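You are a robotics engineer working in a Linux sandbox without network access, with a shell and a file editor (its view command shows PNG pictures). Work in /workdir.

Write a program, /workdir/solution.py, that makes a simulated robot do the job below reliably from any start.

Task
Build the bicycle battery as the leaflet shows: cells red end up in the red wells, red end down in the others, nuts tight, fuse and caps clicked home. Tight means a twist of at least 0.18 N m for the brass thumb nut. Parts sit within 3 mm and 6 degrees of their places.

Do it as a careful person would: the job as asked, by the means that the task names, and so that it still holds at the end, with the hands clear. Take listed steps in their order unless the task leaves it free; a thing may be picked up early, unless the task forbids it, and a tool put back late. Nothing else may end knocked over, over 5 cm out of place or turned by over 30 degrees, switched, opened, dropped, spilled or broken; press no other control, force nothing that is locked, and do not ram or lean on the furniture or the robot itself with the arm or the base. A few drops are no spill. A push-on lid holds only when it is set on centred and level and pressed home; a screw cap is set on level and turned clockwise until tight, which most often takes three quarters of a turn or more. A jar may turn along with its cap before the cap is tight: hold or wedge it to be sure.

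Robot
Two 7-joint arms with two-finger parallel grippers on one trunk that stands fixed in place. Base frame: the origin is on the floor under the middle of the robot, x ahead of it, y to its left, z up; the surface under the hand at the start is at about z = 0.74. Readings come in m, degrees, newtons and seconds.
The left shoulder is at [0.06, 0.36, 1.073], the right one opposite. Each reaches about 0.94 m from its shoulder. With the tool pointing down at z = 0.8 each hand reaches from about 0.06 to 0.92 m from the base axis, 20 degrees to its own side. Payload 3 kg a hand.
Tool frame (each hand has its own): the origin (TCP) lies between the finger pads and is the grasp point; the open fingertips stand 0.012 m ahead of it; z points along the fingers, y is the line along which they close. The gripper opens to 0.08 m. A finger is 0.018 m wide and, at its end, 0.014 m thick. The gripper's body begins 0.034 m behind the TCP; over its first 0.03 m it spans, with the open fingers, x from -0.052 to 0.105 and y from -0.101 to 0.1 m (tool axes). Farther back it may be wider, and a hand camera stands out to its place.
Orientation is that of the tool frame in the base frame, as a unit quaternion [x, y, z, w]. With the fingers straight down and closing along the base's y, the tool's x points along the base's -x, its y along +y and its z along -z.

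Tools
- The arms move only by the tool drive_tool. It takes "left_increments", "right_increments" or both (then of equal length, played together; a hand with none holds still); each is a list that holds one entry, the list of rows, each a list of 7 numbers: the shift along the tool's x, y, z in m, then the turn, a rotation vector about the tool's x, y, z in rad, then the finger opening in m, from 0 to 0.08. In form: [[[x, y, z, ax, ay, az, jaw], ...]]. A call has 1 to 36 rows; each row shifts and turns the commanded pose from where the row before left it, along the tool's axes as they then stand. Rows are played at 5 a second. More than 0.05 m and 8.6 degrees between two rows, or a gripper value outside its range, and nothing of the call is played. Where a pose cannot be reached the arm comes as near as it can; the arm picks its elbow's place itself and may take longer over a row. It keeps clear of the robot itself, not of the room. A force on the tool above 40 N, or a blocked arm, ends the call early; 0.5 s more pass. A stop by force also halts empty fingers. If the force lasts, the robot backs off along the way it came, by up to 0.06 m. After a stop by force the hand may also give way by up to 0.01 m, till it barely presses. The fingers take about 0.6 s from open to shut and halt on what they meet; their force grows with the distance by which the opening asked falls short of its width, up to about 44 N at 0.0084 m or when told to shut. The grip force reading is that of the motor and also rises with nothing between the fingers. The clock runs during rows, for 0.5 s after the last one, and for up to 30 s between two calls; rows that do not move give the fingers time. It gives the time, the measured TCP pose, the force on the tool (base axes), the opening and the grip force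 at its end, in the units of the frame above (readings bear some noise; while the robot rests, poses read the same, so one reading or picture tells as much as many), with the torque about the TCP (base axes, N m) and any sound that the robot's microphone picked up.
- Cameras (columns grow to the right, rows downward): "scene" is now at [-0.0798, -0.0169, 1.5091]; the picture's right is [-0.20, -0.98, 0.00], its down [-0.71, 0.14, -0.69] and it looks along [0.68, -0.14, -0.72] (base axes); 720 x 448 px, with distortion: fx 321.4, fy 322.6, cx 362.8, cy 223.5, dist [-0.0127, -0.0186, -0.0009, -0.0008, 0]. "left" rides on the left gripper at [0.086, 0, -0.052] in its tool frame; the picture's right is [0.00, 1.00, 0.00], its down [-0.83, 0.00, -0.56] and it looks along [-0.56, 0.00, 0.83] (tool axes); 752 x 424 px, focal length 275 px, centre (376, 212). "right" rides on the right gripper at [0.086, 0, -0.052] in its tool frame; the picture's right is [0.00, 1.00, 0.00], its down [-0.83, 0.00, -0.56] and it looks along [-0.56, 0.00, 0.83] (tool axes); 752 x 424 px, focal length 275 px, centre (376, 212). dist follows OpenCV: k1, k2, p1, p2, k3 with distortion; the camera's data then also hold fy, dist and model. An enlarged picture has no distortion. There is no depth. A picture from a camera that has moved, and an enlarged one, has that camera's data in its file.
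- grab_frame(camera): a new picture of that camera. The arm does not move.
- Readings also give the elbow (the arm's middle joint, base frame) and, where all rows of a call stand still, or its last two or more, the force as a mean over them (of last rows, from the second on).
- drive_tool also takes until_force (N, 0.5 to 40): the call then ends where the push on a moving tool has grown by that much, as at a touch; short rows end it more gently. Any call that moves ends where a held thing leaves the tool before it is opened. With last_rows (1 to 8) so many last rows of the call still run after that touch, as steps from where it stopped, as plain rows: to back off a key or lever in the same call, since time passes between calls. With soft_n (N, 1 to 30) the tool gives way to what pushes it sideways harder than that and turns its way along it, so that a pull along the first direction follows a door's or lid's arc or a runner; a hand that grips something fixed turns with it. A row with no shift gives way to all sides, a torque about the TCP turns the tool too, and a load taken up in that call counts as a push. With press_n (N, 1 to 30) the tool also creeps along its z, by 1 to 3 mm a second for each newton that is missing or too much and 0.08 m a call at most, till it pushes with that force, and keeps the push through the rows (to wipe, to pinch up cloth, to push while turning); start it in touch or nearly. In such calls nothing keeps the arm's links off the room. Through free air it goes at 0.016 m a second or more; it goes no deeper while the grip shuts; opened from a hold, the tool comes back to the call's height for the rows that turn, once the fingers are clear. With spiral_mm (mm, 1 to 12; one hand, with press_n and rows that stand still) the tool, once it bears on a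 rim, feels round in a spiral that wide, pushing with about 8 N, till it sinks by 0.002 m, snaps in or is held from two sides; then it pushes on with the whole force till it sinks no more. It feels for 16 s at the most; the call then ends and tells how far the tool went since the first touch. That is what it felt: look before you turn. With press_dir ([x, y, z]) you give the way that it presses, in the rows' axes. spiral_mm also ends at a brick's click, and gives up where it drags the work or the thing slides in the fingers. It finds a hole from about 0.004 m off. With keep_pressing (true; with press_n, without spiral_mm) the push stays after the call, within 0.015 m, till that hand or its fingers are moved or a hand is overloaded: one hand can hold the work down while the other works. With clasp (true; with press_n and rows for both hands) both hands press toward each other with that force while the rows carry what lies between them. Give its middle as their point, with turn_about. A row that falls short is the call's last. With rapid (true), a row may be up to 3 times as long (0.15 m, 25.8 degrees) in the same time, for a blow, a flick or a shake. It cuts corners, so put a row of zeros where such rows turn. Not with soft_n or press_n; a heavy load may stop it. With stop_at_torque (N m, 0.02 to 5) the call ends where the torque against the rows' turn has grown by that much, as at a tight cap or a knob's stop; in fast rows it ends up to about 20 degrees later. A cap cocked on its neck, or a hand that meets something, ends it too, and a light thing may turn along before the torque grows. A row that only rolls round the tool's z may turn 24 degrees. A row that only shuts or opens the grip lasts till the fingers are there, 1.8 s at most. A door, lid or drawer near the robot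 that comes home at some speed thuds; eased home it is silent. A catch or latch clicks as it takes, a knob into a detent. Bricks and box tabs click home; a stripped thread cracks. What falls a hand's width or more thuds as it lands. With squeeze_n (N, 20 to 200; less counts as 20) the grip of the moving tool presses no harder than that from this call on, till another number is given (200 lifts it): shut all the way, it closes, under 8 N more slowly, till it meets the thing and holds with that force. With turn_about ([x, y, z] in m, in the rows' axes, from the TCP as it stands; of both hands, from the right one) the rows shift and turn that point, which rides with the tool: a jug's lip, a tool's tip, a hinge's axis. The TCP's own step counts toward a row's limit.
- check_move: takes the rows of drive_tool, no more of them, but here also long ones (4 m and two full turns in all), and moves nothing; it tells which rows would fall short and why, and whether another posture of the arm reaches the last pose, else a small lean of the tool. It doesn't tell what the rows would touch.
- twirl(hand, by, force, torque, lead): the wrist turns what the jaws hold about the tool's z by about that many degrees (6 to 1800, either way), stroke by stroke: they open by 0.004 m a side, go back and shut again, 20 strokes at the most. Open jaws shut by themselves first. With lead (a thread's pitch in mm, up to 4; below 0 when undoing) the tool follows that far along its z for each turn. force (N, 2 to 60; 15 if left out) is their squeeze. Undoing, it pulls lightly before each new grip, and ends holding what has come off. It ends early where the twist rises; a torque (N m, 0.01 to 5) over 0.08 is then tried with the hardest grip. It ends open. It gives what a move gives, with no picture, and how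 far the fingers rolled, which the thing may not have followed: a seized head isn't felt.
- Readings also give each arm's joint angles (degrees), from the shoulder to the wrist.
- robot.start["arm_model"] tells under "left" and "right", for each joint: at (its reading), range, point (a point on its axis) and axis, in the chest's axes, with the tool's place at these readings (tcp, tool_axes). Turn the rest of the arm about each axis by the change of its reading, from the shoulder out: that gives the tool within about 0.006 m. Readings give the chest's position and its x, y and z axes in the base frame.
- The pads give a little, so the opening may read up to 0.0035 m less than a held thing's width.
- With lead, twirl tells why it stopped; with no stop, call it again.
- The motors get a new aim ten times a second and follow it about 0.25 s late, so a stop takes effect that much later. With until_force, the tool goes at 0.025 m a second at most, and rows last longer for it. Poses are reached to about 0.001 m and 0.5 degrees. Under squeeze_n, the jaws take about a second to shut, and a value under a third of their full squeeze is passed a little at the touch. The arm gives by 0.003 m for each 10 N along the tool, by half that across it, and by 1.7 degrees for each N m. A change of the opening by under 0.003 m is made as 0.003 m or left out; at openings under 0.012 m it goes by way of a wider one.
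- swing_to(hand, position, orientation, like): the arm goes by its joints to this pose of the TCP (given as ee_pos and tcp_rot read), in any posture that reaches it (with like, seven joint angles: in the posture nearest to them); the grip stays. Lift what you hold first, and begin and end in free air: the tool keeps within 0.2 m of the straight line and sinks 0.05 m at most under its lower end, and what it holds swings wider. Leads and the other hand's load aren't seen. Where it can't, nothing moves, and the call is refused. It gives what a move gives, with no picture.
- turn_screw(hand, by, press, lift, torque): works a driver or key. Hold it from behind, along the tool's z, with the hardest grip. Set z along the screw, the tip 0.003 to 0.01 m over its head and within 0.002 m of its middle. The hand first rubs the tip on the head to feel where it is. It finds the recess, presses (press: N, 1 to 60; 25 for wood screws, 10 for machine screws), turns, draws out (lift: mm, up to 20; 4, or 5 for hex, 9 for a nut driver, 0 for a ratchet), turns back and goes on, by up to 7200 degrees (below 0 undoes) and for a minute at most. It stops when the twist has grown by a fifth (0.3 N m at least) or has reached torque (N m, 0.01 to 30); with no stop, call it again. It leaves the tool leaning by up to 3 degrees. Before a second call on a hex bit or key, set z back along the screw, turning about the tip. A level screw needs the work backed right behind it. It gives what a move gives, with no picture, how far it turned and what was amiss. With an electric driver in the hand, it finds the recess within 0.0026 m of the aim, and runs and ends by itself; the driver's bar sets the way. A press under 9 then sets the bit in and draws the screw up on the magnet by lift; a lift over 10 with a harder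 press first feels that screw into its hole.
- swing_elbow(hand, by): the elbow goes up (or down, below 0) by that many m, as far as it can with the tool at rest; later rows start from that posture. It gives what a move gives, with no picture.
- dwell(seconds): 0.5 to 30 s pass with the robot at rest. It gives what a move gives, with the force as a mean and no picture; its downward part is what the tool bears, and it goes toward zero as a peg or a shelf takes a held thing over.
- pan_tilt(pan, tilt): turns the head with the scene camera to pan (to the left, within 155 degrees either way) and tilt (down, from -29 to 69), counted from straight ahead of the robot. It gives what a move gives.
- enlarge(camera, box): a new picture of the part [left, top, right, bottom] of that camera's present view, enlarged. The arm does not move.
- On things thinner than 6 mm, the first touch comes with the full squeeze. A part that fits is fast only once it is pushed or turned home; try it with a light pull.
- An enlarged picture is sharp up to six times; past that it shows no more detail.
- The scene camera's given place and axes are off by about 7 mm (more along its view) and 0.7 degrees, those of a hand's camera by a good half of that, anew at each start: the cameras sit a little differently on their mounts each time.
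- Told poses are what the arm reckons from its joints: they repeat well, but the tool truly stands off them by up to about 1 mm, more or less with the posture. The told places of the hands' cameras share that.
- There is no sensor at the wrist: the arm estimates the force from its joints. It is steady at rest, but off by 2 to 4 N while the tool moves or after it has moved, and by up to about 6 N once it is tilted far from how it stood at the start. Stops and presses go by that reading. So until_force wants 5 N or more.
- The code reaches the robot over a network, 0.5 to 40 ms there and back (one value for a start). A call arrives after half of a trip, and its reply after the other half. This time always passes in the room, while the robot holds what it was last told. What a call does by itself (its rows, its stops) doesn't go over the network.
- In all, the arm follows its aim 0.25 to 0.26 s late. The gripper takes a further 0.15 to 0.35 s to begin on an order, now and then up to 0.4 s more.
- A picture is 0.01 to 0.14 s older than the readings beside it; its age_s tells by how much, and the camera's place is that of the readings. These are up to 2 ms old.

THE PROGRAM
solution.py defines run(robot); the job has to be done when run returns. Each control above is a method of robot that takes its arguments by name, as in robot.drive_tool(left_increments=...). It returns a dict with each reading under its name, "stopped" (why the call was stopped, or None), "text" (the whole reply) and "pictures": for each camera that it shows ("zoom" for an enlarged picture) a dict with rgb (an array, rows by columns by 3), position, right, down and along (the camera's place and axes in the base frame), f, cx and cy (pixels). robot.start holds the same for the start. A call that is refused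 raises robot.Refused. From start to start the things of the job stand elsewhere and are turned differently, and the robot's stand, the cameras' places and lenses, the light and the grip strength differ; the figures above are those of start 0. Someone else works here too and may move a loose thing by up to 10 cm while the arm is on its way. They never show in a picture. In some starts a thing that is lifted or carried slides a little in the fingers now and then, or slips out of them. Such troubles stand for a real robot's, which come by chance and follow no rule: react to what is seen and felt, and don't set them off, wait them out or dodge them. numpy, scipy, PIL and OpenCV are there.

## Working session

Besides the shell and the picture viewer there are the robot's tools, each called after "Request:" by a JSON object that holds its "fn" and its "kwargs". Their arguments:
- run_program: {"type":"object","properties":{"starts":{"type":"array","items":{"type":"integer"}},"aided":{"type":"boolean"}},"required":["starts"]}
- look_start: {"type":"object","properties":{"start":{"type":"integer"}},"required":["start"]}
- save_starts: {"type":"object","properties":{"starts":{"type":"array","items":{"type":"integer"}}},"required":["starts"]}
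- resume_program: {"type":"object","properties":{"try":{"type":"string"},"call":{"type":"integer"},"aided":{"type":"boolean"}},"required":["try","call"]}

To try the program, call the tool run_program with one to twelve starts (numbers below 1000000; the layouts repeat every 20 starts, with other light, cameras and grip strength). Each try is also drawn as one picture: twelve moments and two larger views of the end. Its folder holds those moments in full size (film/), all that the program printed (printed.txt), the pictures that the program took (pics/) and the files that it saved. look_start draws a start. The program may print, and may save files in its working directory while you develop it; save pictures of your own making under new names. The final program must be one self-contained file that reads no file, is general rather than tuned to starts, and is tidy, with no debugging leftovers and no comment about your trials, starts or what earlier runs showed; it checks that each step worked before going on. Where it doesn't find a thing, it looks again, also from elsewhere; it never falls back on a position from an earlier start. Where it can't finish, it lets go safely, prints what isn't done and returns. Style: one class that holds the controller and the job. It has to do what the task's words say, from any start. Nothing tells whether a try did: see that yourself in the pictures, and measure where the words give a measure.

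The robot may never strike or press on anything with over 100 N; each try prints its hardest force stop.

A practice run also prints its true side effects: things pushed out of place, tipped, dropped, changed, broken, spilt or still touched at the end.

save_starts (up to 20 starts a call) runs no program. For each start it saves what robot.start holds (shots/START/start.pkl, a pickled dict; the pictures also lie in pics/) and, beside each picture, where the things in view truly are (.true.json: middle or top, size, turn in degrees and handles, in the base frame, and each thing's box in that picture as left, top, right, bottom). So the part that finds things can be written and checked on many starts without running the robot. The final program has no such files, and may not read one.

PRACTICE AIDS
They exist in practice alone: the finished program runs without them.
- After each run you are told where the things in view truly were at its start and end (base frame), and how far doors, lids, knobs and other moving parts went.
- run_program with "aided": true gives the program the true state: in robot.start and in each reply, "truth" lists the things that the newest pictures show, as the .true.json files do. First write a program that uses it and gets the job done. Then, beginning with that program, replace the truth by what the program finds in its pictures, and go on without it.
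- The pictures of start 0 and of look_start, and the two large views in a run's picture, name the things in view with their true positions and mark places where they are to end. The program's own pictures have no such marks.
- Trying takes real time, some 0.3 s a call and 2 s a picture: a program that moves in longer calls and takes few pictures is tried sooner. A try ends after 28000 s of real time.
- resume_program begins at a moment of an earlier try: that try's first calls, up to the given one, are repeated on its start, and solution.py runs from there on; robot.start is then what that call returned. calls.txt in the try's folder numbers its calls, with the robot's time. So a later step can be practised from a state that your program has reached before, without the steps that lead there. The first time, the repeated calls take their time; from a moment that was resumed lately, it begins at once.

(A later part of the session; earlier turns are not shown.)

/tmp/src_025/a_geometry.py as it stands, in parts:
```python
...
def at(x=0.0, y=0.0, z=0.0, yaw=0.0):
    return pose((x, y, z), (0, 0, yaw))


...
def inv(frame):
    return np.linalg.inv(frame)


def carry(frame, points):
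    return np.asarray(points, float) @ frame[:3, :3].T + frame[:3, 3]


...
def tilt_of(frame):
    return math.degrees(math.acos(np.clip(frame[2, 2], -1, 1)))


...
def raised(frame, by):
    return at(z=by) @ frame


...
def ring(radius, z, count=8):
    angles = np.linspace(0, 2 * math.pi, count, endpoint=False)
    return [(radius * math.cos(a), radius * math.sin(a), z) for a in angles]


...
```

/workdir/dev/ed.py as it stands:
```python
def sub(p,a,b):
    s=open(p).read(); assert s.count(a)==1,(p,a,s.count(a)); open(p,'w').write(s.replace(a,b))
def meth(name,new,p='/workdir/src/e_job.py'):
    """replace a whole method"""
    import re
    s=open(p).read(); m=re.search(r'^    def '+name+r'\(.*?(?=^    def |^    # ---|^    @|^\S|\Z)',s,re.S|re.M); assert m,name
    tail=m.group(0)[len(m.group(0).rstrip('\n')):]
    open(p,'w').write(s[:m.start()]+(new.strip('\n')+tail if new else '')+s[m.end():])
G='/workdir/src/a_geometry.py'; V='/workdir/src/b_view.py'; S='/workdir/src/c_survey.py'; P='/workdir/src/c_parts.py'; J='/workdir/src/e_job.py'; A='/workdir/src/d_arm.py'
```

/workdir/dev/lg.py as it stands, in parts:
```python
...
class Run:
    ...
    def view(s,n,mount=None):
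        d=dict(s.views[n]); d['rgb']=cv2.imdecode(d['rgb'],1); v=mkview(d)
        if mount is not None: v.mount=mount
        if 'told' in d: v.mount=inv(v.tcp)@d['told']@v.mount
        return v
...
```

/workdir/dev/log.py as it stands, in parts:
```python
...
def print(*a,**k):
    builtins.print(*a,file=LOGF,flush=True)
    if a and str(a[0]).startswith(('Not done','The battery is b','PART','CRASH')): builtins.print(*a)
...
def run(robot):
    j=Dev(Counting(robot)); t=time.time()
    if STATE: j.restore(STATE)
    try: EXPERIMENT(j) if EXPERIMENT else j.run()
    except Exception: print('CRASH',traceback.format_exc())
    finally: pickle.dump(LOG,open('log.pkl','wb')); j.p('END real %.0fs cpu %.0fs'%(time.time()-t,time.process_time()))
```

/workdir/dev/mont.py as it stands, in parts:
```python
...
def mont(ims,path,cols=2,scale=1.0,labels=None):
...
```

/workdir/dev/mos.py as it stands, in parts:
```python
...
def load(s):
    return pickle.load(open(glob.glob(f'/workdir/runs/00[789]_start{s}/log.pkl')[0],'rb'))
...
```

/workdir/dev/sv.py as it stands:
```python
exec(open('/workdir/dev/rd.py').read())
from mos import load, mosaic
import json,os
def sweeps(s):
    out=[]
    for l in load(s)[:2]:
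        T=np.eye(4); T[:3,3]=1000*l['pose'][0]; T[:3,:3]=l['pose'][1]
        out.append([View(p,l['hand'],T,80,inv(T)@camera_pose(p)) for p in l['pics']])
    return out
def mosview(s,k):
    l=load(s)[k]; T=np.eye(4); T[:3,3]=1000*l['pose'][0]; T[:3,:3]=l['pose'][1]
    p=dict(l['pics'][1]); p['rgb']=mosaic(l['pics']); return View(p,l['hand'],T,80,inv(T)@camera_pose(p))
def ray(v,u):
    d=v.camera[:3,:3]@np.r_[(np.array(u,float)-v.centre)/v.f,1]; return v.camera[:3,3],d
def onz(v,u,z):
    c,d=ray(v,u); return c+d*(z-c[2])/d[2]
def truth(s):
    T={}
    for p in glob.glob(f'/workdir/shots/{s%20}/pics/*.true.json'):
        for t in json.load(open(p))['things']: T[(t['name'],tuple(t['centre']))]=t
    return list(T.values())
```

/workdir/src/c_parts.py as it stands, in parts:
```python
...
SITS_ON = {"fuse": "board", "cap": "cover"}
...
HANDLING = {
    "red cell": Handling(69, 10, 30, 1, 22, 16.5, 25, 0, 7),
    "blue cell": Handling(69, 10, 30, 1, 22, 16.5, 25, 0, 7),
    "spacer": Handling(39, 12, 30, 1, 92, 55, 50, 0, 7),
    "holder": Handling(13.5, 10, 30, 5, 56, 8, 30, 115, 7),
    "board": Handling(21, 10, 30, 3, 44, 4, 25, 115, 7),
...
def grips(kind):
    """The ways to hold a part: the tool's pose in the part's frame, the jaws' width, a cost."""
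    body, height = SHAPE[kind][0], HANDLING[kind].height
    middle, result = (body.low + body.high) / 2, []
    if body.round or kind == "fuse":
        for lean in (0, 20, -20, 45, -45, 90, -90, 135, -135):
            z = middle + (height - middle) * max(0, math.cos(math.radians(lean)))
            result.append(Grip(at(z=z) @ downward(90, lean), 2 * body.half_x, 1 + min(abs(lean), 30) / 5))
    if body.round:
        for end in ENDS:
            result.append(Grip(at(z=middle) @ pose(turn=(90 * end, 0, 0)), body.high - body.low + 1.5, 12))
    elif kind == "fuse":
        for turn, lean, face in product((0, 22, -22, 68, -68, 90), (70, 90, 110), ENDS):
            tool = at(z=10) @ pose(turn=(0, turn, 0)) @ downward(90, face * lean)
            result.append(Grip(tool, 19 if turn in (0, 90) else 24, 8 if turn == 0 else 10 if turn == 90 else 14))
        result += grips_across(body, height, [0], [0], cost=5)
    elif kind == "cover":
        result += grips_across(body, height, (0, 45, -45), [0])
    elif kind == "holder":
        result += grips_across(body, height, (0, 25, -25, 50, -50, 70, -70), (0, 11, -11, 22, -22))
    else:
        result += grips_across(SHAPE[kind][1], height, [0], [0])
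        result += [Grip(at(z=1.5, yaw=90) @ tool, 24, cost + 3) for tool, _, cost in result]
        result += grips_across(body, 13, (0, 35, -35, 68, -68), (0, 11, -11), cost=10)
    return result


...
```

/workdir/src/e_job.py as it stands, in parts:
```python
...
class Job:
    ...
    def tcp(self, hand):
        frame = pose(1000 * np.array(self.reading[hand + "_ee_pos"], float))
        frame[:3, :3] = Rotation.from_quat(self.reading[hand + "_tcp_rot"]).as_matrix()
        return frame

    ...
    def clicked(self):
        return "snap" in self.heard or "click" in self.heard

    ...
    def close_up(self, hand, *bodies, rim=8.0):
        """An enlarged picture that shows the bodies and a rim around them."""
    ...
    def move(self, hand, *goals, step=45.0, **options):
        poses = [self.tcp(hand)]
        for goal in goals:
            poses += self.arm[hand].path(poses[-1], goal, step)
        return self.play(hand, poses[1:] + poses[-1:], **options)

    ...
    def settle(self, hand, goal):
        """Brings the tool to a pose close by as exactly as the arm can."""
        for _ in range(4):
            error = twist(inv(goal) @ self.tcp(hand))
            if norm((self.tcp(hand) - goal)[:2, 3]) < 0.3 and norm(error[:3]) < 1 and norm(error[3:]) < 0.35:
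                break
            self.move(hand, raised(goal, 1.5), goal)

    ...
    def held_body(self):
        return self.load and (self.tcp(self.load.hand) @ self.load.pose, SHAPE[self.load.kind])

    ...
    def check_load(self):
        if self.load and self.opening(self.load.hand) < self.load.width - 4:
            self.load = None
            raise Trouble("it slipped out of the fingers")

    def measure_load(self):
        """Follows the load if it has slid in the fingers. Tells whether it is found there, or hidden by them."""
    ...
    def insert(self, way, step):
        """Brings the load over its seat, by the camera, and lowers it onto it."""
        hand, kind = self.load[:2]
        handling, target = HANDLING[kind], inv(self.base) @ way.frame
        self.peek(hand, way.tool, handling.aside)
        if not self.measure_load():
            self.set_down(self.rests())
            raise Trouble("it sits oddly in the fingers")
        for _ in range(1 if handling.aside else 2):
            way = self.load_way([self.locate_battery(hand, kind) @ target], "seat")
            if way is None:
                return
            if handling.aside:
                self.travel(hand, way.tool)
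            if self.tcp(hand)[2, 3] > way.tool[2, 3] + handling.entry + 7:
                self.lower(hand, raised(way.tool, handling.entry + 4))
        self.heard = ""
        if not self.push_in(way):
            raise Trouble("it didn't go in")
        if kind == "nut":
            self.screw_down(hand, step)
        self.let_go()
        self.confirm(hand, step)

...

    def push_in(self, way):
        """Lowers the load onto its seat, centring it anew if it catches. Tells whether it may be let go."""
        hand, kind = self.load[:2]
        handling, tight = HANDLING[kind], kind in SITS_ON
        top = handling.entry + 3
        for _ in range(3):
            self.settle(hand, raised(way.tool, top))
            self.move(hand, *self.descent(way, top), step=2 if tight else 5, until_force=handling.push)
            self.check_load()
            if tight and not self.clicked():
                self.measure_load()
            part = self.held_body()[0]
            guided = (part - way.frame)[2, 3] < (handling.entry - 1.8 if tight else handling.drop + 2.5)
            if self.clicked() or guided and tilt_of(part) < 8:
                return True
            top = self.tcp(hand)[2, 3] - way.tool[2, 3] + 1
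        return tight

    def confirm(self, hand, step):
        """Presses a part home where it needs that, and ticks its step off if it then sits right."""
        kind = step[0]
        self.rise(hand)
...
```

```bash
cd /workdir && sed -n '/GRASP fuse/,$p' runs/034*/log.txt | cut -c1-170 | head -50
```

```text
[546s c358] GRASP fuse right at [ 541.69 -194.25  762.05] tilt 1 slant 1 grip [ 0.  0. 20.] q [  6.  28.  10. 133. -12.  19. -70.]
      play c359 grasp right ok=True {'squeeze_n': 40} z=770.3 err=[0.  0.  0.1] rot=[ 0. -0.  0.] F=[0.4, -0.6, 0.1] T=[-0.12, 0.01, 0.14] jaw=4.4/23N None
      fit#9 grasp v2 s=0.15 n=26 d=[ 0.   -0.03 -0.01] r=[-0.    0.02 -0.01]
[550s c361] INSERT fuse [0. 0.] cost 0.6 lift 0.0 slant 0 held [-0.45 -0.    1.06]
      fit#10 measure_load v3 s=0.86 n=28 d=[0.03 0.25 0.04] r=[ 0.01  0.02 -0.01]
      fit#11 locate_battery v4 s=0.82 n=346 d=[-0.6   0.22  0.28] r=[-0.   -0.05  0.  ]
      fit#12 locate_battery v4 s=0.97 n=188 d=[ 0.38 -0.12 -0.02] r=[ 0.   -0.    0.13]
      play c365 lower right ok=True {'until_force': 10} z=859.7 err=[ 0.88 -0.67  0.64] rot=[ 0.38 -0.2   0.38] F=[0.9, -1.1, -0.7] T=[-0.09, 0.12, 0.26] jaw=4.4/23N None
      fit#13 locate_battery v5 s=0.76 n=266 d=[0.02 0.33 0.65] r=[ 0.01 -0.06 -0.15]
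      fit#14 locate_battery v5 s=0.95 n=122 d=[0.69 0.   0.07] r=[ 0.   -0.01  0.16]
OFFSET (0, 0)
      play c371 push_in right ok=False {'until_force': 18} z=853.9 err=[ 0.05  0.58 21.44] rot=[ 0.04  0.03 -0.08] F=[0.1, -0.8, -0.1] T=[0.05, 0.0, -0.03] jaw=4.4/23N st
      fit#15 measure_load v6 s=0.73 n=15 d=[0.06 0.13 0.06] r=[-0.    0.02 -0.02]
      play c377 push_in right ok=False {'until_force': 18} z=851.6 err=[-0.05  0.28 19.14] rot=[-0.31 -0.07 -0.08] F=[0.7, -0.2, -1.6] T=[-0.16, 0.1, 0.19] jaw=4.4/23N st
      fit#16 measure_load v7 s=0.00 n=7 d=[0.06 0.06 0.06] r=[-0.01  0.02 -0.01]
      fit#17 measure_load v7 s=0.00 n=7 d=[ 0.16 -0.   -0.02] r=[ 0.    0.37 -0.  ]
      fit#18 measure_load v7 s=0.36 n=11 d=[0.8  0.02 0.34] r=[-0.01 -2.18 -0.02]
      fit#19 measure_load v7 s=0.00 n=6 d=[0. 0. 0.] r=[ 0.  0. -0.]
      fit#20 measure_load v7 s=0.73 n=44 d=[0.15 0.12 0.77] r=[-0.06 -0.98 -0.04]
      fit#21 measure_load v7 s=0.00 n=4 d=[0. 0. 0.] r=[0. 0. 0.]
      fit#22 measure_load v7 s=0.12 n=8 d=[-0.41  0.03 -0.  ] r=[-0.01 -0.08 -0.01]
      fit#23 measure_load v7 s=0.49 n=35 d=[-1.74  0.17 -0.96] r=[-0.08  0.17 -0.05]
      fit#24 measure_load v7 s=0.00 n=6 d=[0. 0. 0.] r=[ 0.  0. -0.]
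      fit#25 measure_load v7 s=0.42 n=50 d=[-1.    0.15  0.15] r=[-0.07  1.31 -0.05]
      fit#26 measure_load v7 s=0.00 n=4 d=[0. 0. 0.] r=[0. 0. 0.]
      >> ['heard: snap']
      play c383 push_in right ok=False {'until_force': 18} z=849.4 err=[ 0.45  0.48 16.94] rot=[ 0.03 -0.2  -0.08] F=[-0.4, -1.9, 1.1] T=[0.04, -0.07, 0.16] jaw=4.4/23N s
      fit#27 height_over_seat v8 s=0.91 n=85 d=[-0.2  -0.23  1.51] r=[0.35 0.03 0.01]
      fit#28 height_over_seat v8 s=0.91 n=85 d=[-0.34 -0.23 -1.57] r=[0.36 0.05 0.03]
[592s c386] DONE fuse 15 base [435.12 -87.4 ] 177.5
PART DONE
[592s c386] END real 94s cpu 2s
```

```bash
cd /workdir && cat > /tmp/e.py <<'E'
exec(open('/workdir/dev/ed.py').read())
meth('descent','''
    def find_slot(self, way):
        """Feels for the fuse's narrow slot: again and to either side while it meets the rim. Then pushes it in."""
        hand, entry = self.load.hand, HANDLING["fuse"].entry
        height = entry
        for aside in (0, 0, 0.8, -0.8, 1.6, -1.6, 0):
            tool = at(*way.frame[:3, 0] * aside) @ way.tool
            self.settle(hand, raised(tool, height + 2))
            self.move(hand, raised(tool, -6), step=1, until_force=7)
            self.check_load()
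            height = (self.tcp(hand) - tool)[2, 3]
            if height < entry - 1.9:
                break
        if not self.clicked():
            self.move(hand, raised(tool, height), raised(tool, -16), step=2, until_force=HANDLING["fuse"].push)
''')
meth('push_in','''
    def push_in(self, way):
        """Lowers the load onto its seat, centring it anew if it catches. Tells whether it may be let go."""
        hand, kind = self.load[:2]
        handling, tight = HANDLING[kind], kind in SITS_ON
        top, end = handling.entry + 3, -16 if tight else way.lift or -2.5
        for _ in range(3):
            self.settle(hand, raised(way.tool, top))
            heights = {z for z in [*np.arange(top - 2, top - 11, -2), end + 4, end + 2] if end < z < top} | {end}
            self.move(hand, *[raised(way.tool, height) for height in sorted(heights, reverse=True)],
                      step=2 if tight else 5, until_force=handling.push)
            self.check_load()
            if tight and not self.clicked():
                self.measure_load()
            part = self.held_body()[0]
            guided = (part - way.frame)[2, 3] < (handling.entry - 1.4 if tight else handling.drop + 2.5)
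            if self.clicked() or guided and tilt_of(part) < 8:
                return True
            top = self.tcp(hand)[2, 3] - way.tool[2, 3] + 1
        return tight
''')
sub(J,'''        if not self.push_in(way):
            raise''','''        if kind == "fuse":
            self.find_slot(way)
        elif not self.push_in(way):
            raise''')
E
python3 /tmp/e.py
cat > /tmp/x.py <<'E'
class Stop(Exception): pass
def EXPERIMENT(j):
    pi,cf=j.find_slot,j.confirm
    def find_slot(way):
        print('OFFSET',OFF,'seat tool z',way.tool[2,3]); return pi(way._replace(tool=way.frame@at(*OFF)@inv(way.frame)@way.tool))
    def confirm(h,step): cf(h,step); raise Stop
    j.find_slot,j.confirm=find_slot,confirm
    try: j.run()
    except Stop: print('PART DONE')
OFF=(1.3,0)
E
./mk dev/log.py /tmp/state.py /tmp/x.py
```

```text
(no output)
```

Request:
{"fn": "resume_program", "kwargs": {"try": "028_start114", "call": 350}}

```text
start 114: the program ran to its end; ended at 609 s after 54 calls; force stops 0; side effects: none; picture: runs/035_start114/film.png
truly, at the start (base frame, m): battery base middle [0.436, -0.086, 0.801], turned 178.0 degrees; lithium cell middle [0.544, 0.107, 0.78], turned -120.0 degrees; lithium cell middle [0.612, 0.227, 0.78], turned -120.0 degrees; lithium cell middle [0.61, 0.122, 0.78], turned -120.0 degrees; lithium cell middle [0.589, 0.187, 0.78], turned -120.0 degrees; lithium cell middle [0.587, 0.082, 0.78], turned -120.0 degrees; lithium cell middle [0.656, 0.202, 0.78], turned -120.0 degrees; lithium cell middle [0.567, 0.147, 0.78], turned -120.0 degrees; lithium cell middle [0.564, 0.042, 0.78], turned -120.0 degrees; lithium cell middle [0.633, 0.162, 0.78], turned -120.0 degrees; lithium cell middle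 [0.521, 0.067, 0.78], turned -120.0 degrees; cell holder middle [0.343, -0.358, 0.759], turned -99.0 degrees; contact board middle [0.511, -0.35, 0.765], turned -90.0 degrees; battery cover middle [0.647, -0.419, 0.797], turned -60.0 degrees; spacer tube middle [0.663, -0.038, 0.758], turned -64.0 degrees; spacer tube middle [0.346, 0.033, 0.758], turned -126.0 degrees
truly, at the end (base frame, m): battery base middle [0.436, -0.086, 0.801], turned 178.0 degrees; lithium cell middle [0.385, -0.096, 0.783], turned 163.0 degrees; lithium cell middle [0.485, -0.101, 0.783], turned -107.0 degrees; lithium cell middle [0.46, -0.1, 0.783], turned -137.0 degrees; lithium cell middle [0.435, -0.098, 0.783], turned -137.0 degrees; lithium cell middle [0.41, -0.098, 0.783], turned -168.0 degrees; cell holder middle [0.436, -0.086, 0.812], turned 178.0 degrees; contact board middle [0.435, -0.086, 0.826], turned -3.0 degrees; battery cover middle [0.647, -0.419, 0.797], turned -60.0 degrees; spacer tube middle [0.362, -0.084, 0.788], turned 172.0 degrees; blade fuse middle [0.435, -0.086, 0.837], turned 178.0 degrees; brass thumb nut middle [0.364, 0.1, 0.746], turned -93.0 degrees; brass thumb nut middle [0.43, 0.067, 0.746], turned 56.0 degrees; socket cap middle [0.459, 0.005, 0.747], turned 124.0 degrees; socket cap middle [0.334, -0.361, 0.747], turned 146.0 degrees; fuse block middle [0.543, -0.194, 0.747], turned -84.0 degrees
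PART DONE
```

```bash
cd /workdir && sed -n '/OFFSET/,$p' runs/035*/log.txt | cut -c1-170 | head -30; python3 dev/lg.py 028_start120 state 363;  ./mk dev/log.py /tmp/state.py /tmp/x.py
```

```text
OFFSET (1.3, 0) seat tool z 847.8034493367592
      play c371 find_slot right ok=False {'until_force': 7} z=855.1 err=[ 0.4   0.07 13.3 ] rot=[-0.41  0.31 -0.16] F=[-0.7, -0.4, 0.1] T=[-0.07, 0.09, 0.08] jaw=4.4/23N 
      play c374 find_slot right ok=False {'until_force': 7} z=855.1 err=[-0.3   0.07 13.3 ] rot=[ 0.16 -0.05  0.3 ] F=[-0.3, -0.9, -0.4] T=[0.0, -0.03, 0.08] jaw=4.4/23N 
      play c376 find_slot right ok=False {'until_force': 7} z=855.5 err=[ 0.4  0.1 13.7] rot=[-0.07 -0.16 -0.16] F=[-0.1, -0.6, -0.3] T=[-0.03, 0.02, 0.05] jaw=4.4/23N st
      play c381 find_slot right ok=False {'until_force': 7} z=854.2 err=[ 0.4   0.24 12.4 ] rot=[-0.07 -0.04 -0.04] F=[0.9, -1.5, 0.3] T=[0.05, 0.06, 0.06] jaw=4.4/23N st
      play c386 find_slot right ok=False {'until_force': 7} z=855.6 err=[ 0.3   0.14 13.8 ] rot=[-0.07 -0.04 -0.04] F=[0.1, -1.1, -0.2] T=[-0.15, 0.06, 0.1] jaw=4.4/23N s
      play c391 find_slot right ok=False {'until_force': 7} z=854.2 err=[ 0.3   0.21 12.4 ] rot=[-0.18  0.3  -0.16] F=[-0.2, -1.2, -0.4] T=[-0.12, -0.17, 0.1] jaw=4.4/24N
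      play c395 find_slot right ok=False {'until_force': 7} z=854.9 err=[ 0.1  -0.13 13.1 ] rot=[-0.18  0.07 -0.16] F=[0.3, -1.4, 0.4] T=[-0.01, 0.02, -0.03] jaw=4.4/22N 
      play c396 find_slot right ok=False {'until_force': 18} z=854.1 err=[-0.1   0.47 22.3 ] rot=[ 0.04 -0.39  0.42] F=[-0.7, -1.7, 1.3] T=[-0.01, -0.02, -0.06] jaw=4.4/2
      fit#10 height_over_seat v6 s=0.55 n=64 d=[-0.31  0.37 -1.26] r=[0.1  0.05 0.21]
      fit#11 height_over_seat v6 s=0.52 n=86 d=[-0.38  0.19 -0.87] r=[0.5  0.06 0.  ]
      fit#12 height_over_seat v6 s=0.53 n=106 d=[-1.58  0.01  1.  ] r=[ 2.04  1.45 -0.14]
      fit#13 height_over_seat v6 s=0.59 n=93 d=[-1.79  0.09  1.15] r=[1.68 2.69 0.04]
      fit#14 height_over_seat v6 s=0.88 n=83 d=[-2.4   0.18  0.56] r=[1.39 3.81 0.19]
      fit#15 height_over_seat v6 s=0.96 n=82 d=[-0.57  0.05  1.86] r=[1.39 3.52 0.34]
      fit#16 locate_battery v7 s=0.85 n=789 d=[ 0.24 -0.02  0.49] r=[ 0.05 -0.04  0.3 ]
      fit#17 locate_battery v7 s=0.92 n=313 d=[ 0.16  0.08 -0.05] r=[-0.01  0.01 -0.13]
      >> ['heard: snap']
      play c402 press right ok=False {'until_force': 24} z=858.6 err=[ 6.7   0.41 22.2 ] rot=[ 1.04 -0.43  0.44] F=[-0.8, -1.2, 1.9] T=[0.02, 0.05, 0.22] jaw=0.0/16N stop
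      fit#18 height_over_seat v8 s=0.91 n=93 d=[-1.18  0.48  0.8 ] r=[-0.39  0.23  0.03]
      fit#19 height_over_seat v8 s=0.91 n=93 d=[-1.16  0.36 -2.31] r=[-0.43  0.22  0.04]
[609s c404] DONE fuse 15 base [435.29 -87.51] 177.8
PART DONE
[609s c404] END real 133s cpu 2s
```

Request:
{"fn": "resume_program", "kwargs": {"try": "028_start120", "call": 363}}

```text
start 120: the program ran to its end; ended at 713 s after 64 calls; force stops 0; side effects: none; picture: runs/036_start120/film.png
truly, at the start (base frame, m): battery base middle [0.638, -0.197, 0.801], turned -105.0 degrees; lithium cell middle [0.685, 0.04, 0.78], turned -105.0 degrees; lithium cell middle [0.721, 0.173, 0.78], turned -105.0 degrees; lithium cell middle [0.746, 0.071, 0.78], turned -105.0 degrees; lithium cell middle [0.709, 0.129, 0.78], turned -105.0 degrees; lithium cell middle [0.734, 0.027, 0.78], turned -105.0 degrees; lithium cell middle [0.769, 0.16, 0.78], turned -105.0 degrees; lithium cell middle [0.697, 0.084, 0.78], turned -105.0 degrees; lithium cell middle [0.722, -0.017, 0.78], turned -105.0 degrees; lithium cell middle [0.757, 0.116, 0.78], turned -105.0 degrees; lithium cell middle [0.673, -0.004, 0.78], turned -105.0 degrees; cell holder middle [0.473, -0.425, 0.759], turned -13.0 degrees; contact board middle [0.593, -0.453, 0.765], turned -104.0 degrees; battery cover middle [0.766, -0.216, 0.797], turned 70.0 degrees; spacer tube middle [0.599, 0.143, 0.758], turned -121.0 degrees; spacer tube middle [0.449, -0.153, 0.758], turned -1.0 degrees
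truly, at the end (base frame, m): battery base middle [0.638, -0.197, 0.801], turned -105.0 degrees; lithium cell middle [0.626, -0.195, 0.783], turned -120.0 degrees; lithium cell middle [0.62, -0.218, 0.783], turned -46.0 degrees; lithium cell middle [0.64, -0.146, 0.783], turned 18.0 degrees; lithium cell middle [0.633, -0.17, 0.783], turned -90.0 degrees; lithium cell middle [0.613, -0.243, 0.783], turned 165.0 degrees; cell holder middle [0.638, -0.197, 0.812], turned 75.0 degrees; contact board middle [0.639, -0.197, 0.826], turned -105.0 degrees; battery cover middle [0.766, -0.216, 0.797], turned 70.0 degrees; spacer tube middle [0.657, -0.126, 0.788], turned -90.0 degrees; blade fuse middle [0.639, -0.197, 0.837], turned 75.0 degrees; brass thumb nut middle [0.457, 0.054, 0.746], turned -89.0 degrees; brass thumb nut middle [0.533, 0.045, 0.746], turned -81.0 degrees; socket cap middle [0.54, -0.05, 0.747], turned 79.0 degrees; socket cap middle [0.555, -0.103, 0.747], turned 38.0 degrees; fuse block middle [0.51, -0.22, 0.747], turned -90.0 degrees
PART DONE
```

```bash
cd /workdir && sed -n '/OFFSET/,$p' runs/036*/log.txt | cut -c1-170 | head -30
```

```text
OFFSET (1.3, 0) seat tool z 845.0055134520496
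      play c384 find_slot left ok=False {'until_force': 7} z=850.6 err=[-0.09 -0.01 11.59] rot=[-0.23 -0.06 -0.05] F=[-1.5, -1.3, -1.4] T=[0.11, -0.22, 0.13] jaw=18.4/28N
      play c386 find_slot left ok=False {'until_force': 7} z=850.6 err=[ 0.11 -0.21 11.59] rot=[ 0.15 -0.47 -0.19] F=[-1.7, -1.1, -1.6] T=[0.05, -0.16, 0.03] jaw=18.4/28N
      play c390 find_slot left ok=False {'until_force': 7} z=850.2 err=[ 0.92  0.07 11.19] rot=[-0.14 -0.05  0.16] F=[-2.7, -1.7, -0.1] T=[0.09, -0.04, 0.18] jaw=18.0/28N
      play c393 find_slot left ok=False {'until_force': 7} z=850.1 err=[ 0.21 -0.28 11.09] rot=[-0.09 -0.35 -0.21] F=[-0.1, -3.1, 0.1] T=[0.14, -0.11, 0.15] jaw=18.0/28N 
      play c398 find_slot left ok=False {'until_force': 7} z=851.3 err=[-0.18 -0.56 12.29] rot=[-0.06  0.06 -0.26] F=[-1.8, -1.3, -0.5] T=[0.25, -0.08, 0.03] jaw=18.0/27N
      play c403 find_slot left ok=False {'until_force': 7} z=849.9 err=[-0.09 -0.75 10.89] rot=[-0.05 -0.21  0.14] F=[-2.1, -0.9, 0.3] T=[0.13, -0.06, 0.03] jaw=18.0/28N 
      play c408 find_slot left ok=False {'until_force': 7} z=850.1 err=[-0.09  0.09 11.09] rot=[-0.1  -0.04  0.27] F=[-2.9, -1.2, -1.1] T=[0.12, -0.29, 0.09] jaw=18.0/28N
      play c409 find_slot left ok=False {'until_force': 18} z=849.3 err=[ 0.61 -0.11 20.29] rot=[-0.   -0.11 -0.39] F=[-3.1, -1.5, -0.5] T=[0.06, -0.24, 0.03] jaw=18.0/28
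      fit#10 height_over_seat v6 s=0.30 n=84 d=[0.23 1.05 0.65] r=[-0.02 -0.16 -0.03]
      fit#11 height_over_seat v6 s=0.28 n=85 d=[ 0.01  0.06 -0.47] r=[-0.02  0.06 -0.04]
      fit#12 height_over_seat v6 s=0.84 n=106 d=[1.86 0.72 0.73] r=[ 2.63 -0.39  7.59]
      fit#13 height_over_seat v6 s=0.39 n=110 d=[-0.59  0.6   0.97] r=[-1.22 -0.06  2.06]
      fit#14 height_over_seat v6 s=0.29 n=101 d=[-0.42 -0.28  0.27] r=[ 2.13 -1.84  2.31]
      fit#15 height_over_seat v6 s=0.24 n=95 d=[-0.55 -0.7  -0.52] r=[-1.22 -5.45 -4.27]
[684s c414]    swing left [41.0, 41.8, 4.5, 87.8, -70.4, 24.4, 88.4] -> [64.7, 39.0, -24.5, 92.4, -35.7, 16.0, 67.2]
[693s c417]    swing right [27.6, -62.4, -42.6, 140.8, -37.3, 93.1, 31.9] -> [-34.9, -40.9, -0.9, 144.0, -0.8, 76.6, -5.9]
      fit#16 locate_battery v7 s=0.80 n=777 d=[-0.04  1.49 -0.41] r=[ 0.05  0.   -0.4 ]
      fit#17 locate_battery v7 s=0.86 n=310 d=[-0.11 -0.06 -0.01] r=[0.01 0.01 0.01]
      play c420 press right ok=False {'until_force': 24} z=863.7 err=[ 2.76 -2.64 27.3 ] rot=[ 0.21 -0.14  0.29] F=[-0.6, 0.3, 1.5] T=[-0.19, 0.03, 0.0] jaw=0.0/22N stopp
      fit#18 height_over_seat v8 s=0.36 n=96 d=[0.38 1.78 2.43] r=[-0.04 -0.24 -0.04]
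      fit#19 height_over_seat v8 s=0.40 n=104 d=[0.27 1.77 0.85] r=[ 0.06 -0.22 -0.  ]
      fit#20 height_over_seat v8 s=0.95 n=97 d=[ 0.89  2.17 -1.03] r=[ 1.63 12.99  1.79]
      fit#21 height_over_seat v8 s=0.95 n=97 d=[ 0.61  1.28 -0.98] r=[1.49 1.28 2.12]
      fit#22 height_over_seat v8 s=0.38 n=104 d=[-0.17 -1.79  0.07] r=[ 0.38 -5.33  5.79]
      fit#23 height_over_seat v8 s=0.25 n=101 d=[-0.73 -0.6  -0.64] r=[-2.3  -2.59  2.24]
      fit#24 locate_battery v9 s=0.82 n=782 d=[-0.16  0.12 -0.27] r=[ 0.01 -0.04  0.11]
      fit#25 locate_battery v9 s=0.80 n=311 d=[ 0.11  0.22 -0.08] r=[ 0.01 -0.    0.04]
      >> ['heard: snap']
      play c425 press right ok=False {'until_force': 30} z=859.5 err=[ 2.99 -2.72 23.1 ] rot=[ 0.05 -0.47  0.37] F=[1.5, -0.1, 3.9] T=[-0.12, 0.19, 0.03] jaw=0.0/22N stop
```

```bash
cd /workdir && cat > /tmp/y.py <<'E'
class Stop(Exception): pass
def EXPERIMENT(j):
    def find_slot(way):
        hand=j.load.hand
        def rel(): return carry(inv(way.frame),j.tcp(hand)[:3,3])-carry(inv(way.frame),way.tool[:3,3])
        for dx,dy in [(x,0) for x in (-3.5,3.5,-2.5,2.5,-1.8,1.8,-1.2,1.2,-.6,.6)]+[(0,3),(0,-3),(0,2),(0,-2),(0,1),(0,-1),(0,0)]:
            tool=way.frame@at(dx,dy)@inv(way.frame)@way.tool
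            j.move(hand,raised(j.tcp(hand),max(0,tool[2,3]+10-j.tcp(hand)[2,3])),step=5)
            j.settle(hand,raised(tool,9)); a=rel()
            j.move(hand,raised(tool,-6),step=1,until_force=7)
            v=j.close_up(hand,j.held_body(),rim=10)
            print('   ** aim',dx,dy,'before',a,'after',rel(),'v',v.n,j.clicked())
        for f in (10,14,18,24):
            j.move(hand,raised(j.tcp(hand),-20),step=1,until_force=f); v=j.close_up(hand,j.held_body(),rim=10)
            print('   ** force',f,'after',rel(),'v',v.n,j.clicked())
        raise Stop
    j.find_slot=find_slot
    try: j.run()
    except Stop: print('PART DONE')
E
./mk dev/log.py /tmp/state.py /tmp/y.py
```

```text
(no output)
```

Request:
{"fn": "resume_program", "kwargs": {"try": "028_start120", "call": 363}}

```text
start 120: the program ran to its end; ended at 772 s after 135 calls; force stops 0; side effects: bp board is still touched; bp fuse is still touched; picture: runs/037_start120/film.png
truly, at the start (base frame, m): battery base middle [0.638, -0.197, 0.801], turned -105.0 degrees; lithium cell middle [0.685, 0.04, 0.78], turned -105.0 degrees; lithium cell middle [0.721, 0.173, 0.78], turned -105.0 degrees; lithium cell middle [0.746, 0.071, 0.78], turned -105.0 degrees; lithium cell middle [0.709, 0.129, 0.78], turned -105.0 degrees; lithium cell middle [0.734, 0.027, 0.78], turned -105.0 degrees; lithium cell middle [0.769, 0.16, 0.78], turned -105.0 degrees; lithium cell middle [0.697, 0.084, 0.78], turned -105.0 degrees; lithium cell middle [0.722, -0.017, 0.78], turned -105.0 degrees; lithium cell middle [0.757, 0.116, 0.78], turned -105.0 degrees; lithium cell middle [0.673, -0.004, 0.78], turned -105.0 degrees; cell holder middle [0.473, -0.425, 0.759], turned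 -13.0 degrees; contact board middle [0.593, -0.453, 0.765], turned -104.0 degrees; battery cover middle [0.766, -0.216, 0.797], turned 70.0 degrees; spacer tube middle [0.599, 0.143, 0.758], turned -121.0 degrees; spacer tube middle [0.449, -0.153, 0.758], turned -1.0 degrees
truly, at the end (base frame, m): battery base middle [0.639, -0.198, 0.801], turned -105.0 degrees; lithium cell middle [0.627, -0.195, 0.783], turned -120.0 degrees; lithium cell middle [0.62, -0.219, 0.783], turned -46.0 degrees; lithium cell middle [0.64, -0.146, 0.783], turned 18.0 degrees; lithium cell middle [0.634, -0.17, 0.783], turned -90.0 degrees; lithium cell middle [0.613, -0.243, 0.783], turned 165.0 degrees; cell holder middle [0.639, -0.198, 0.812], turned 75.0 degrees; contact board middle [0.639, -0.198, 0.826], turned -105.0 degrees; battery cover middle [0.766, -0.216, 0.797], turned 70.0 degrees; spacer tube middle [0.619, -0.27, 0.788], turned -108.0 degrees; blade fuse middle [0.639, -0.198, 0.842], turned 76.0 degrees; brass thumb nut middle [0.457, 0.054, 0.746], turned -89.0 degrees; brass thumb nut middle [0.533, 0.045, 0.746], turned -81.0 degrees; socket cap middle [0.54, -0.05, 0.747], turned 79.0 degrees; socket cap middle [0.555, -0.103, 0.747], turned 38.0 degrees; fuse block middle [0.51, -0.22, 0.747], turned -90.0 degrees
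PART DONE
```

```bash
cd /workdir && grep '\*\*' runs/037*/log.txt | cut -c1-170
```

```text
   ** aim -3.5 0 before [-3.42  0.01  9.55] after [-3.37  0.22  6.65] v 6 False
   ** aim 3.5 0 before [2.96 0.11 8.35] after [3.2  0.38 6.55] v 7 False
   ** aim -2.5 0 before [-2.67 -0.11  9.15] after [-2.74  0.18  6.15] v 8 False
   ** aim 2.5 0 before [ 2.19 -0.5   8.75] after [ 2.47 -0.02  6.55] v 9 False
   ** aim -1.8 0 before [-1.89  0.09  8.25] after [-1.58  0.07  5.75] v 10 False
   ** aim 1.8 0 before [1.99 0.27 8.15] after [2.06 0.39 6.55] v 11 False
   ** aim -1.2 0 before [-1.14 -0.02  9.15] after [-0.88  0.15  5.05] v 12 False
   ** aim 1.2 0 before [1.48 0.24 9.55] after [1.72 0.51 6.55] v 13 False
   ** aim -0.6 0 before [-0.7  -0.53  9.05] after [-0.34 -0.33  5.35] v 14 False
   ** aim 0.6 0 before [-0.23  0.83  8.85] after [0.23 1.06 5.55] v 15 False
   ** aim 0 3 before [-0.05  2.95  9.95] after [-0.08  3.04  5.35] v 16 False
   ** aim 0 -3 before [ 0.05 -2.61  8.95] after [ 0.05 -3.02  4.95] v 17 False
   ** aim 0 2 before [-0.31  1.95  8.75] after [0.27 2.1  5.85] v 18 False
   ** aim 0 -2 before [ 0.14 -1.76  9.15] after [ 0.38 -1.9   4.85] v 19 False
   ** aim 0 1 before [0.26 0.96 8.25] after [0.04 1.01 6.15] v 20 False
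   ** aim 0 -1 before [-0.09 -1.3   9.25] after [-0.02 -1.18  5.05] v 21 False
   ** aim 0 0 before [-0.1  -0.06  9.15] after [ 0.17 -0.71  5.25] v 22 False
   ** force 10 after [ 0.49 -0.32  4.85] v 23 False
   ** force 14 after [ 0.34 -0.16  4.85] v 24 False
   ** force 18 after [0.29 0.04 4.05] v 25 False
   ** force 24 after [-0.26  1.76  0.35] v 26 False
```

```bash
cd /workdir && python3 - <<'E'
import sys; sys.argv=['x']; exec(open('/workdir/dev/lg.py').read())
R=Run('037')
ns=[6,7,10,11,12,14,15,16,17,22,25,26]
ims=[cv2.resize(u8(R.view(n))[40:260,220:540],None,fx=1.5,fy=1.5,interpolation=cv2.INTER_CUBIC) for n in ns]
ims=[np.uint8(255*(im/255.)**0.55) for im in ims]
mont(ims,'/workdir/v/a.png',cols=3,labels=[f'v{n}' for n in ns])
E
```

```text
(no output)
```

View /workdir/v/a.png

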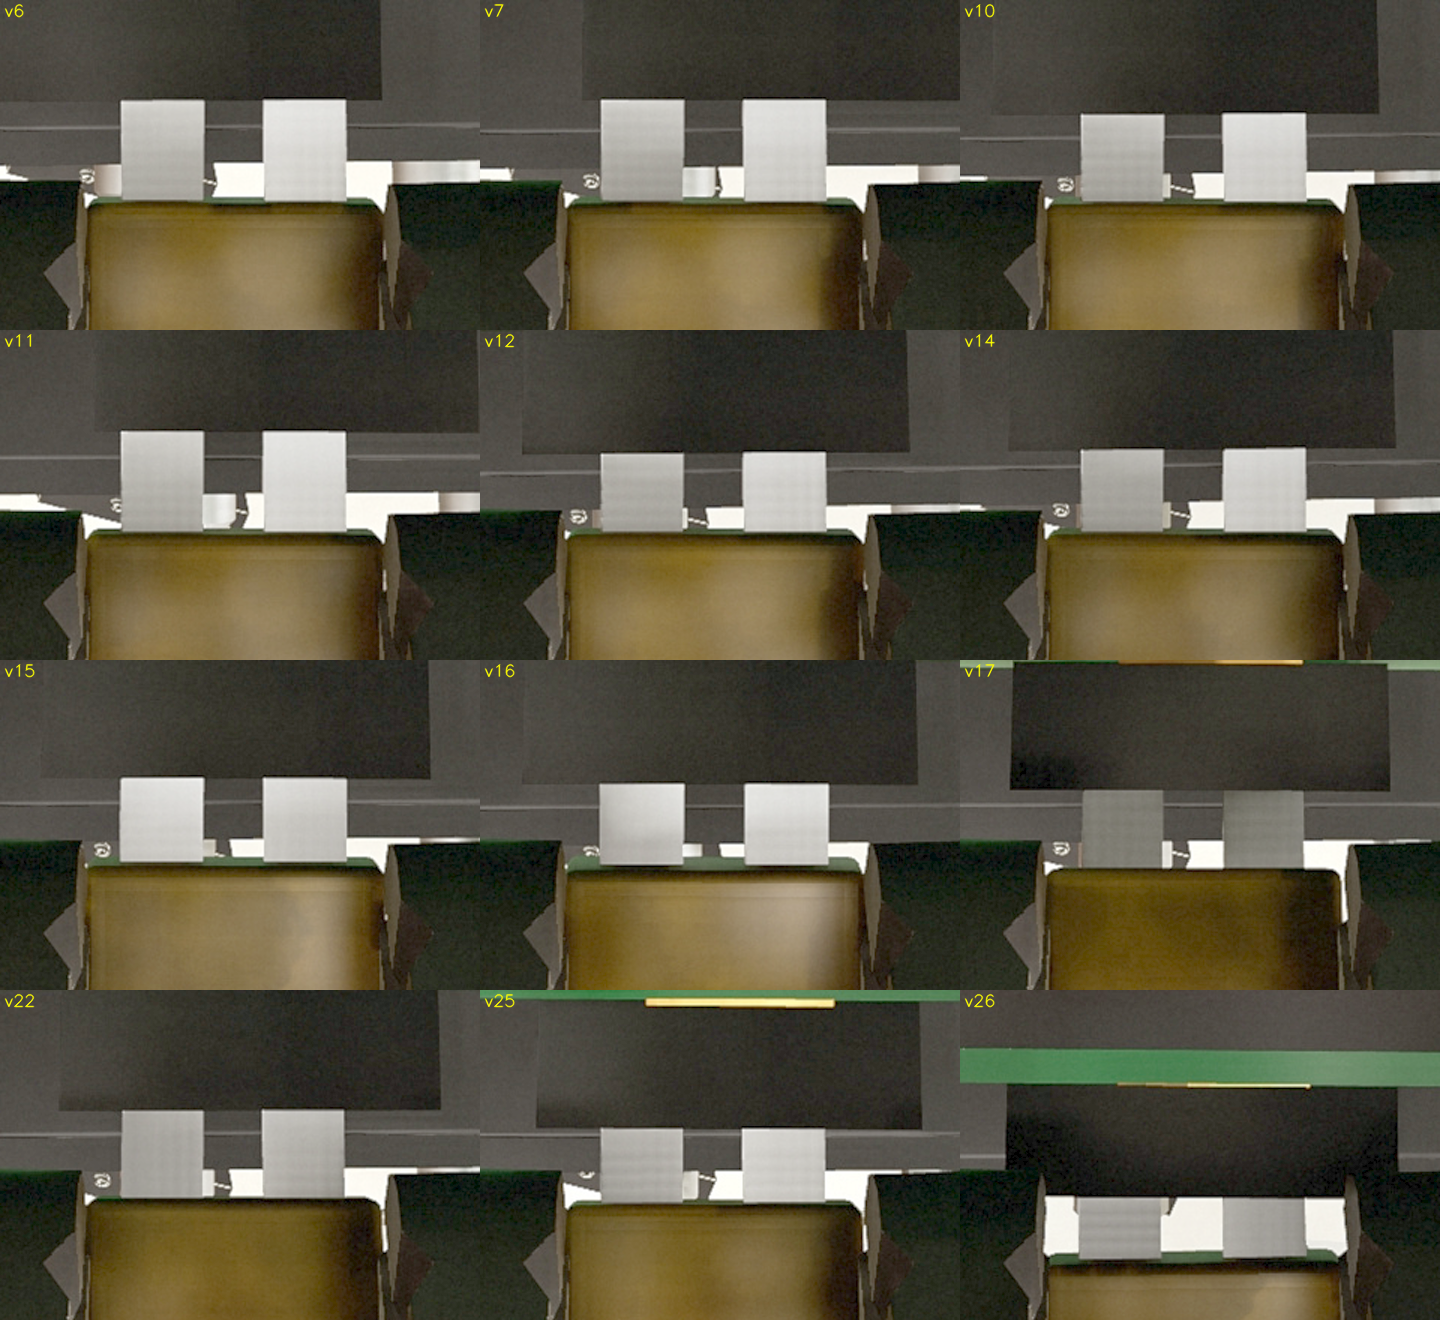

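```bash
cd /workdir && sed -n '/GRASP fuse/,/\*\* aim/p' runs/037*/log.txt | grep "fit#" | cut -c1-130; python3 dev/lg.py 037 $(sed -n '/GRASP fuse/,/\*\* aim/p' runs/037*/log.txt | grep "locate_batt" | sed 's/.*fit#\([0-9]*\).*/\1/' | tr '\n' ' ')
```

```text
      fit#4 grasp v2 s=0.99 n=152 d=[ 0.01  0.12 -0.03] r=[ 0.05 -0.01  0.01]
      fit#5 measure_load v3 s=0.81 n=151 d=[ 0.02 -0.05  0.04] r=[0.01 0.01 0.01]
      fit#6 locate_battery v4 s=0.92 n=382 d=[ 1.25 -1.17 -0.7 ] r=[ 0.   -0.04  0.16]
      fit#7 locate_battery v4 s=0.99 n=251 d=[ 0.15 -0.06 -0.09] r=[-0.   -0.03  0.04]
      fit#8 locate_battery v5 s=0.76 n=802 d=[-0.23 -0.38 -0.04] r=[ 0.03 -0.11  0.03]
      fit#9 locate_battery v5 s=0.80 n=283 d=[0.15 0.36 0.03] r=[ 0.01 -0.06  0.13]
```

View /workdir/v/a.png

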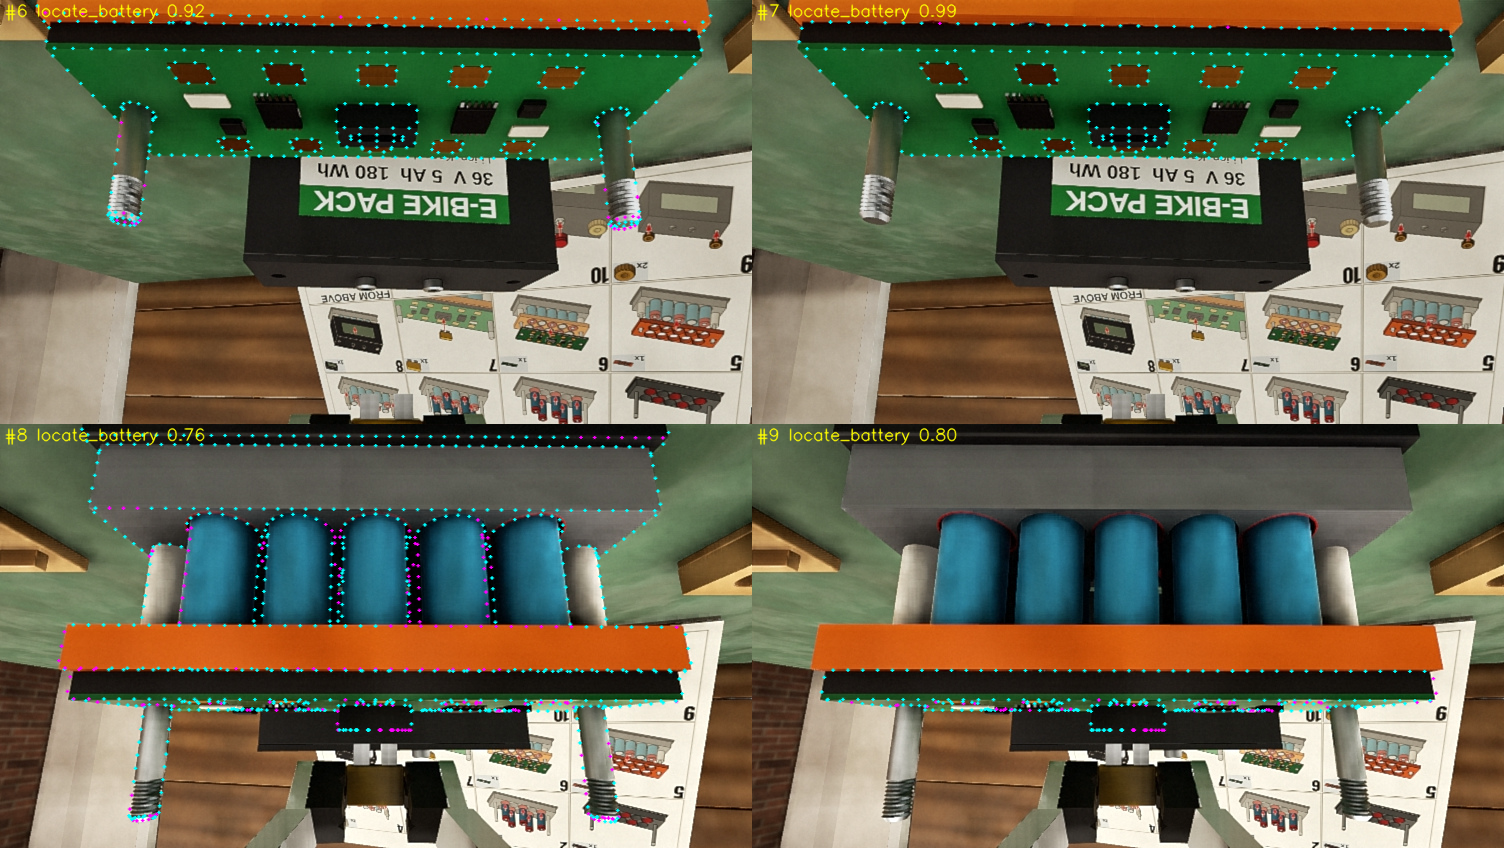

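```bash
cd /workdir && cat > /tmp/e.py <<'E'
exec(open('/workdir/dev/ed.py').read())
meth('find_slot','''
    def work_in(self, way):
        """Sets the fuse on its slot's funnel and wiggles it down that under a growing push."""
        hand, handling = self.load.hand, HANDLING["fuse"]
        self.settle(hand, raised(way.tool, handling.entry + 2))
        self.move(hand, raised(way.tool, -6), step=1, until_force=7)
        for _ in range(3):
            self.check_load()
            height = (self.tcp(hand) - way.tool)[2, 3]
            if self.clicked() or height < handling.entry / 2:
                break
            wiggle = [at(x, y, height - 2 - row / 7) @ way.tool for row, (x, y, _) in enumerate(3 * ring(1.5, 0))]
            self.move(hand, *wiggle, raised(way.tool, -16), step=2, until_force=handling.push)
''')
sub(J,'self.find_slot(way)','self.work_in(way)')
E
python3 /tmp/e.py
cat > /tmp/x.py <<'E'
class Stop(Exception): pass
def EXPERIMENT(j):
    pi,cf=j.work_in,j.confirm
    def work_in(way):
        print('OFFSET',OFF,'seat tool z',way.tool[2,3]); return pi(way._replace(tool=way.frame@at(*OFF)@inv(way.frame)@way.tool))
    def confirm(h,step): cf(h,step); raise Stop
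    j.work_in,j.confirm=work_in,confirm
    try: j.run()
    except Stop: print('PART DONE')
OFF=(0.7,0)
E
./mk dev/log.py /tmp/state.py /tmp/x.py
```

```text
(no output)
```

Request:
{"fn": "resume_program", "kwargs": {"try": "028_start120", "call": 363}}

```text
start 120: the program ran to its end; ended at 927 s after 221 calls; force stops 0; side effects: none; picture: runs/038_start120/film.png
truly, at the start (base frame, m): battery base middle [0.638, -0.197, 0.801], turned -105.0 degrees; lithium cell middle [0.685, 0.04, 0.78], turned -105.0 degrees; lithium cell middle [0.721, 0.173, 0.78], turned -105.0 degrees; lithium cell middle [0.746, 0.071, 0.78], turned -105.0 degrees; lithium cell middle [0.709, 0.129, 0.78], turned -105.0 degrees; lithium cell middle [0.734, 0.027, 0.78], turned -105.0 degrees; lithium cell middle [0.769, 0.16, 0.78], turned -105.0 degrees; lithium cell middle [0.697, 0.084, 0.78], turned -105.0 degrees; lithium cell middle [0.722, -0.017, 0.78], turned -105.0 degrees; lithium cell middle [0.757, 0.116, 0.78], turned -105.0 degrees; lithium cell middle [0.673, -0.004, 0.78], turned -105.0 degrees; cell holder middle [0.473, -0.425, 0.759], turned -13.0 degrees; contact board middle [0.593, -0.453, 0.765], turned -104.0 degrees; battery cover middle [0.766, -0.216, 0.797], turned 70.0 degrees; spacer tube middle [0.599, 0.143, 0.758], turned -121.0 degrees; spacer tube middle [0.449, -0.153, 0.758], turned -1.0 degrees
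truly, at the end (base frame, m): battery base middle [0.638, -0.198, 0.801], turned -105.0 degrees; lithium cell middle [0.626, -0.195, 0.783], turned -120.0 degrees; lithium cell middle [0.62, -0.219, 0.783], turned -46.0 degrees; lithium cell middle [0.64, -0.146, 0.783], turned 18.0 degrees; lithium cell middle [0.633, -0.17, 0.783], turned -90.0 degrees; lithium cell middle [0.613, -0.243, 0.783], turned 165.0 degrees; cell holder middle [0.639, -0.198, 0.812], turned 75.0 degrees; contact board middle [0.639, -0.198, 0.826], turned -105.0 degrees; battery cover middle [0.766, -0.216, 0.797], turned 70.0 degrees; spacer tube middle [0.658, -0.126, 0.788], turned -90.0 degrees; spacer tube middle [0.619, -0.27, 0.788], turned -108.0 degrees; blade fuse middle [0.68, -0.274, 0.743], turned 78.0 degrees; brass thumb nut middle [0.457, 0.054, 0.746], turned -89.0 degrees; brass thumb nut middle [0.533, 0.045, 0.746], turned -81.0 degrees; socket cap middle [0.54, -0.05, 0.747], turned 79.0 degrees; socket cap middle [0.555, -0.103, 0.747], turned 38.0 degrees
Not done: 1 x fuse, 1 x cover, 2 x nut, 2 x cap
```

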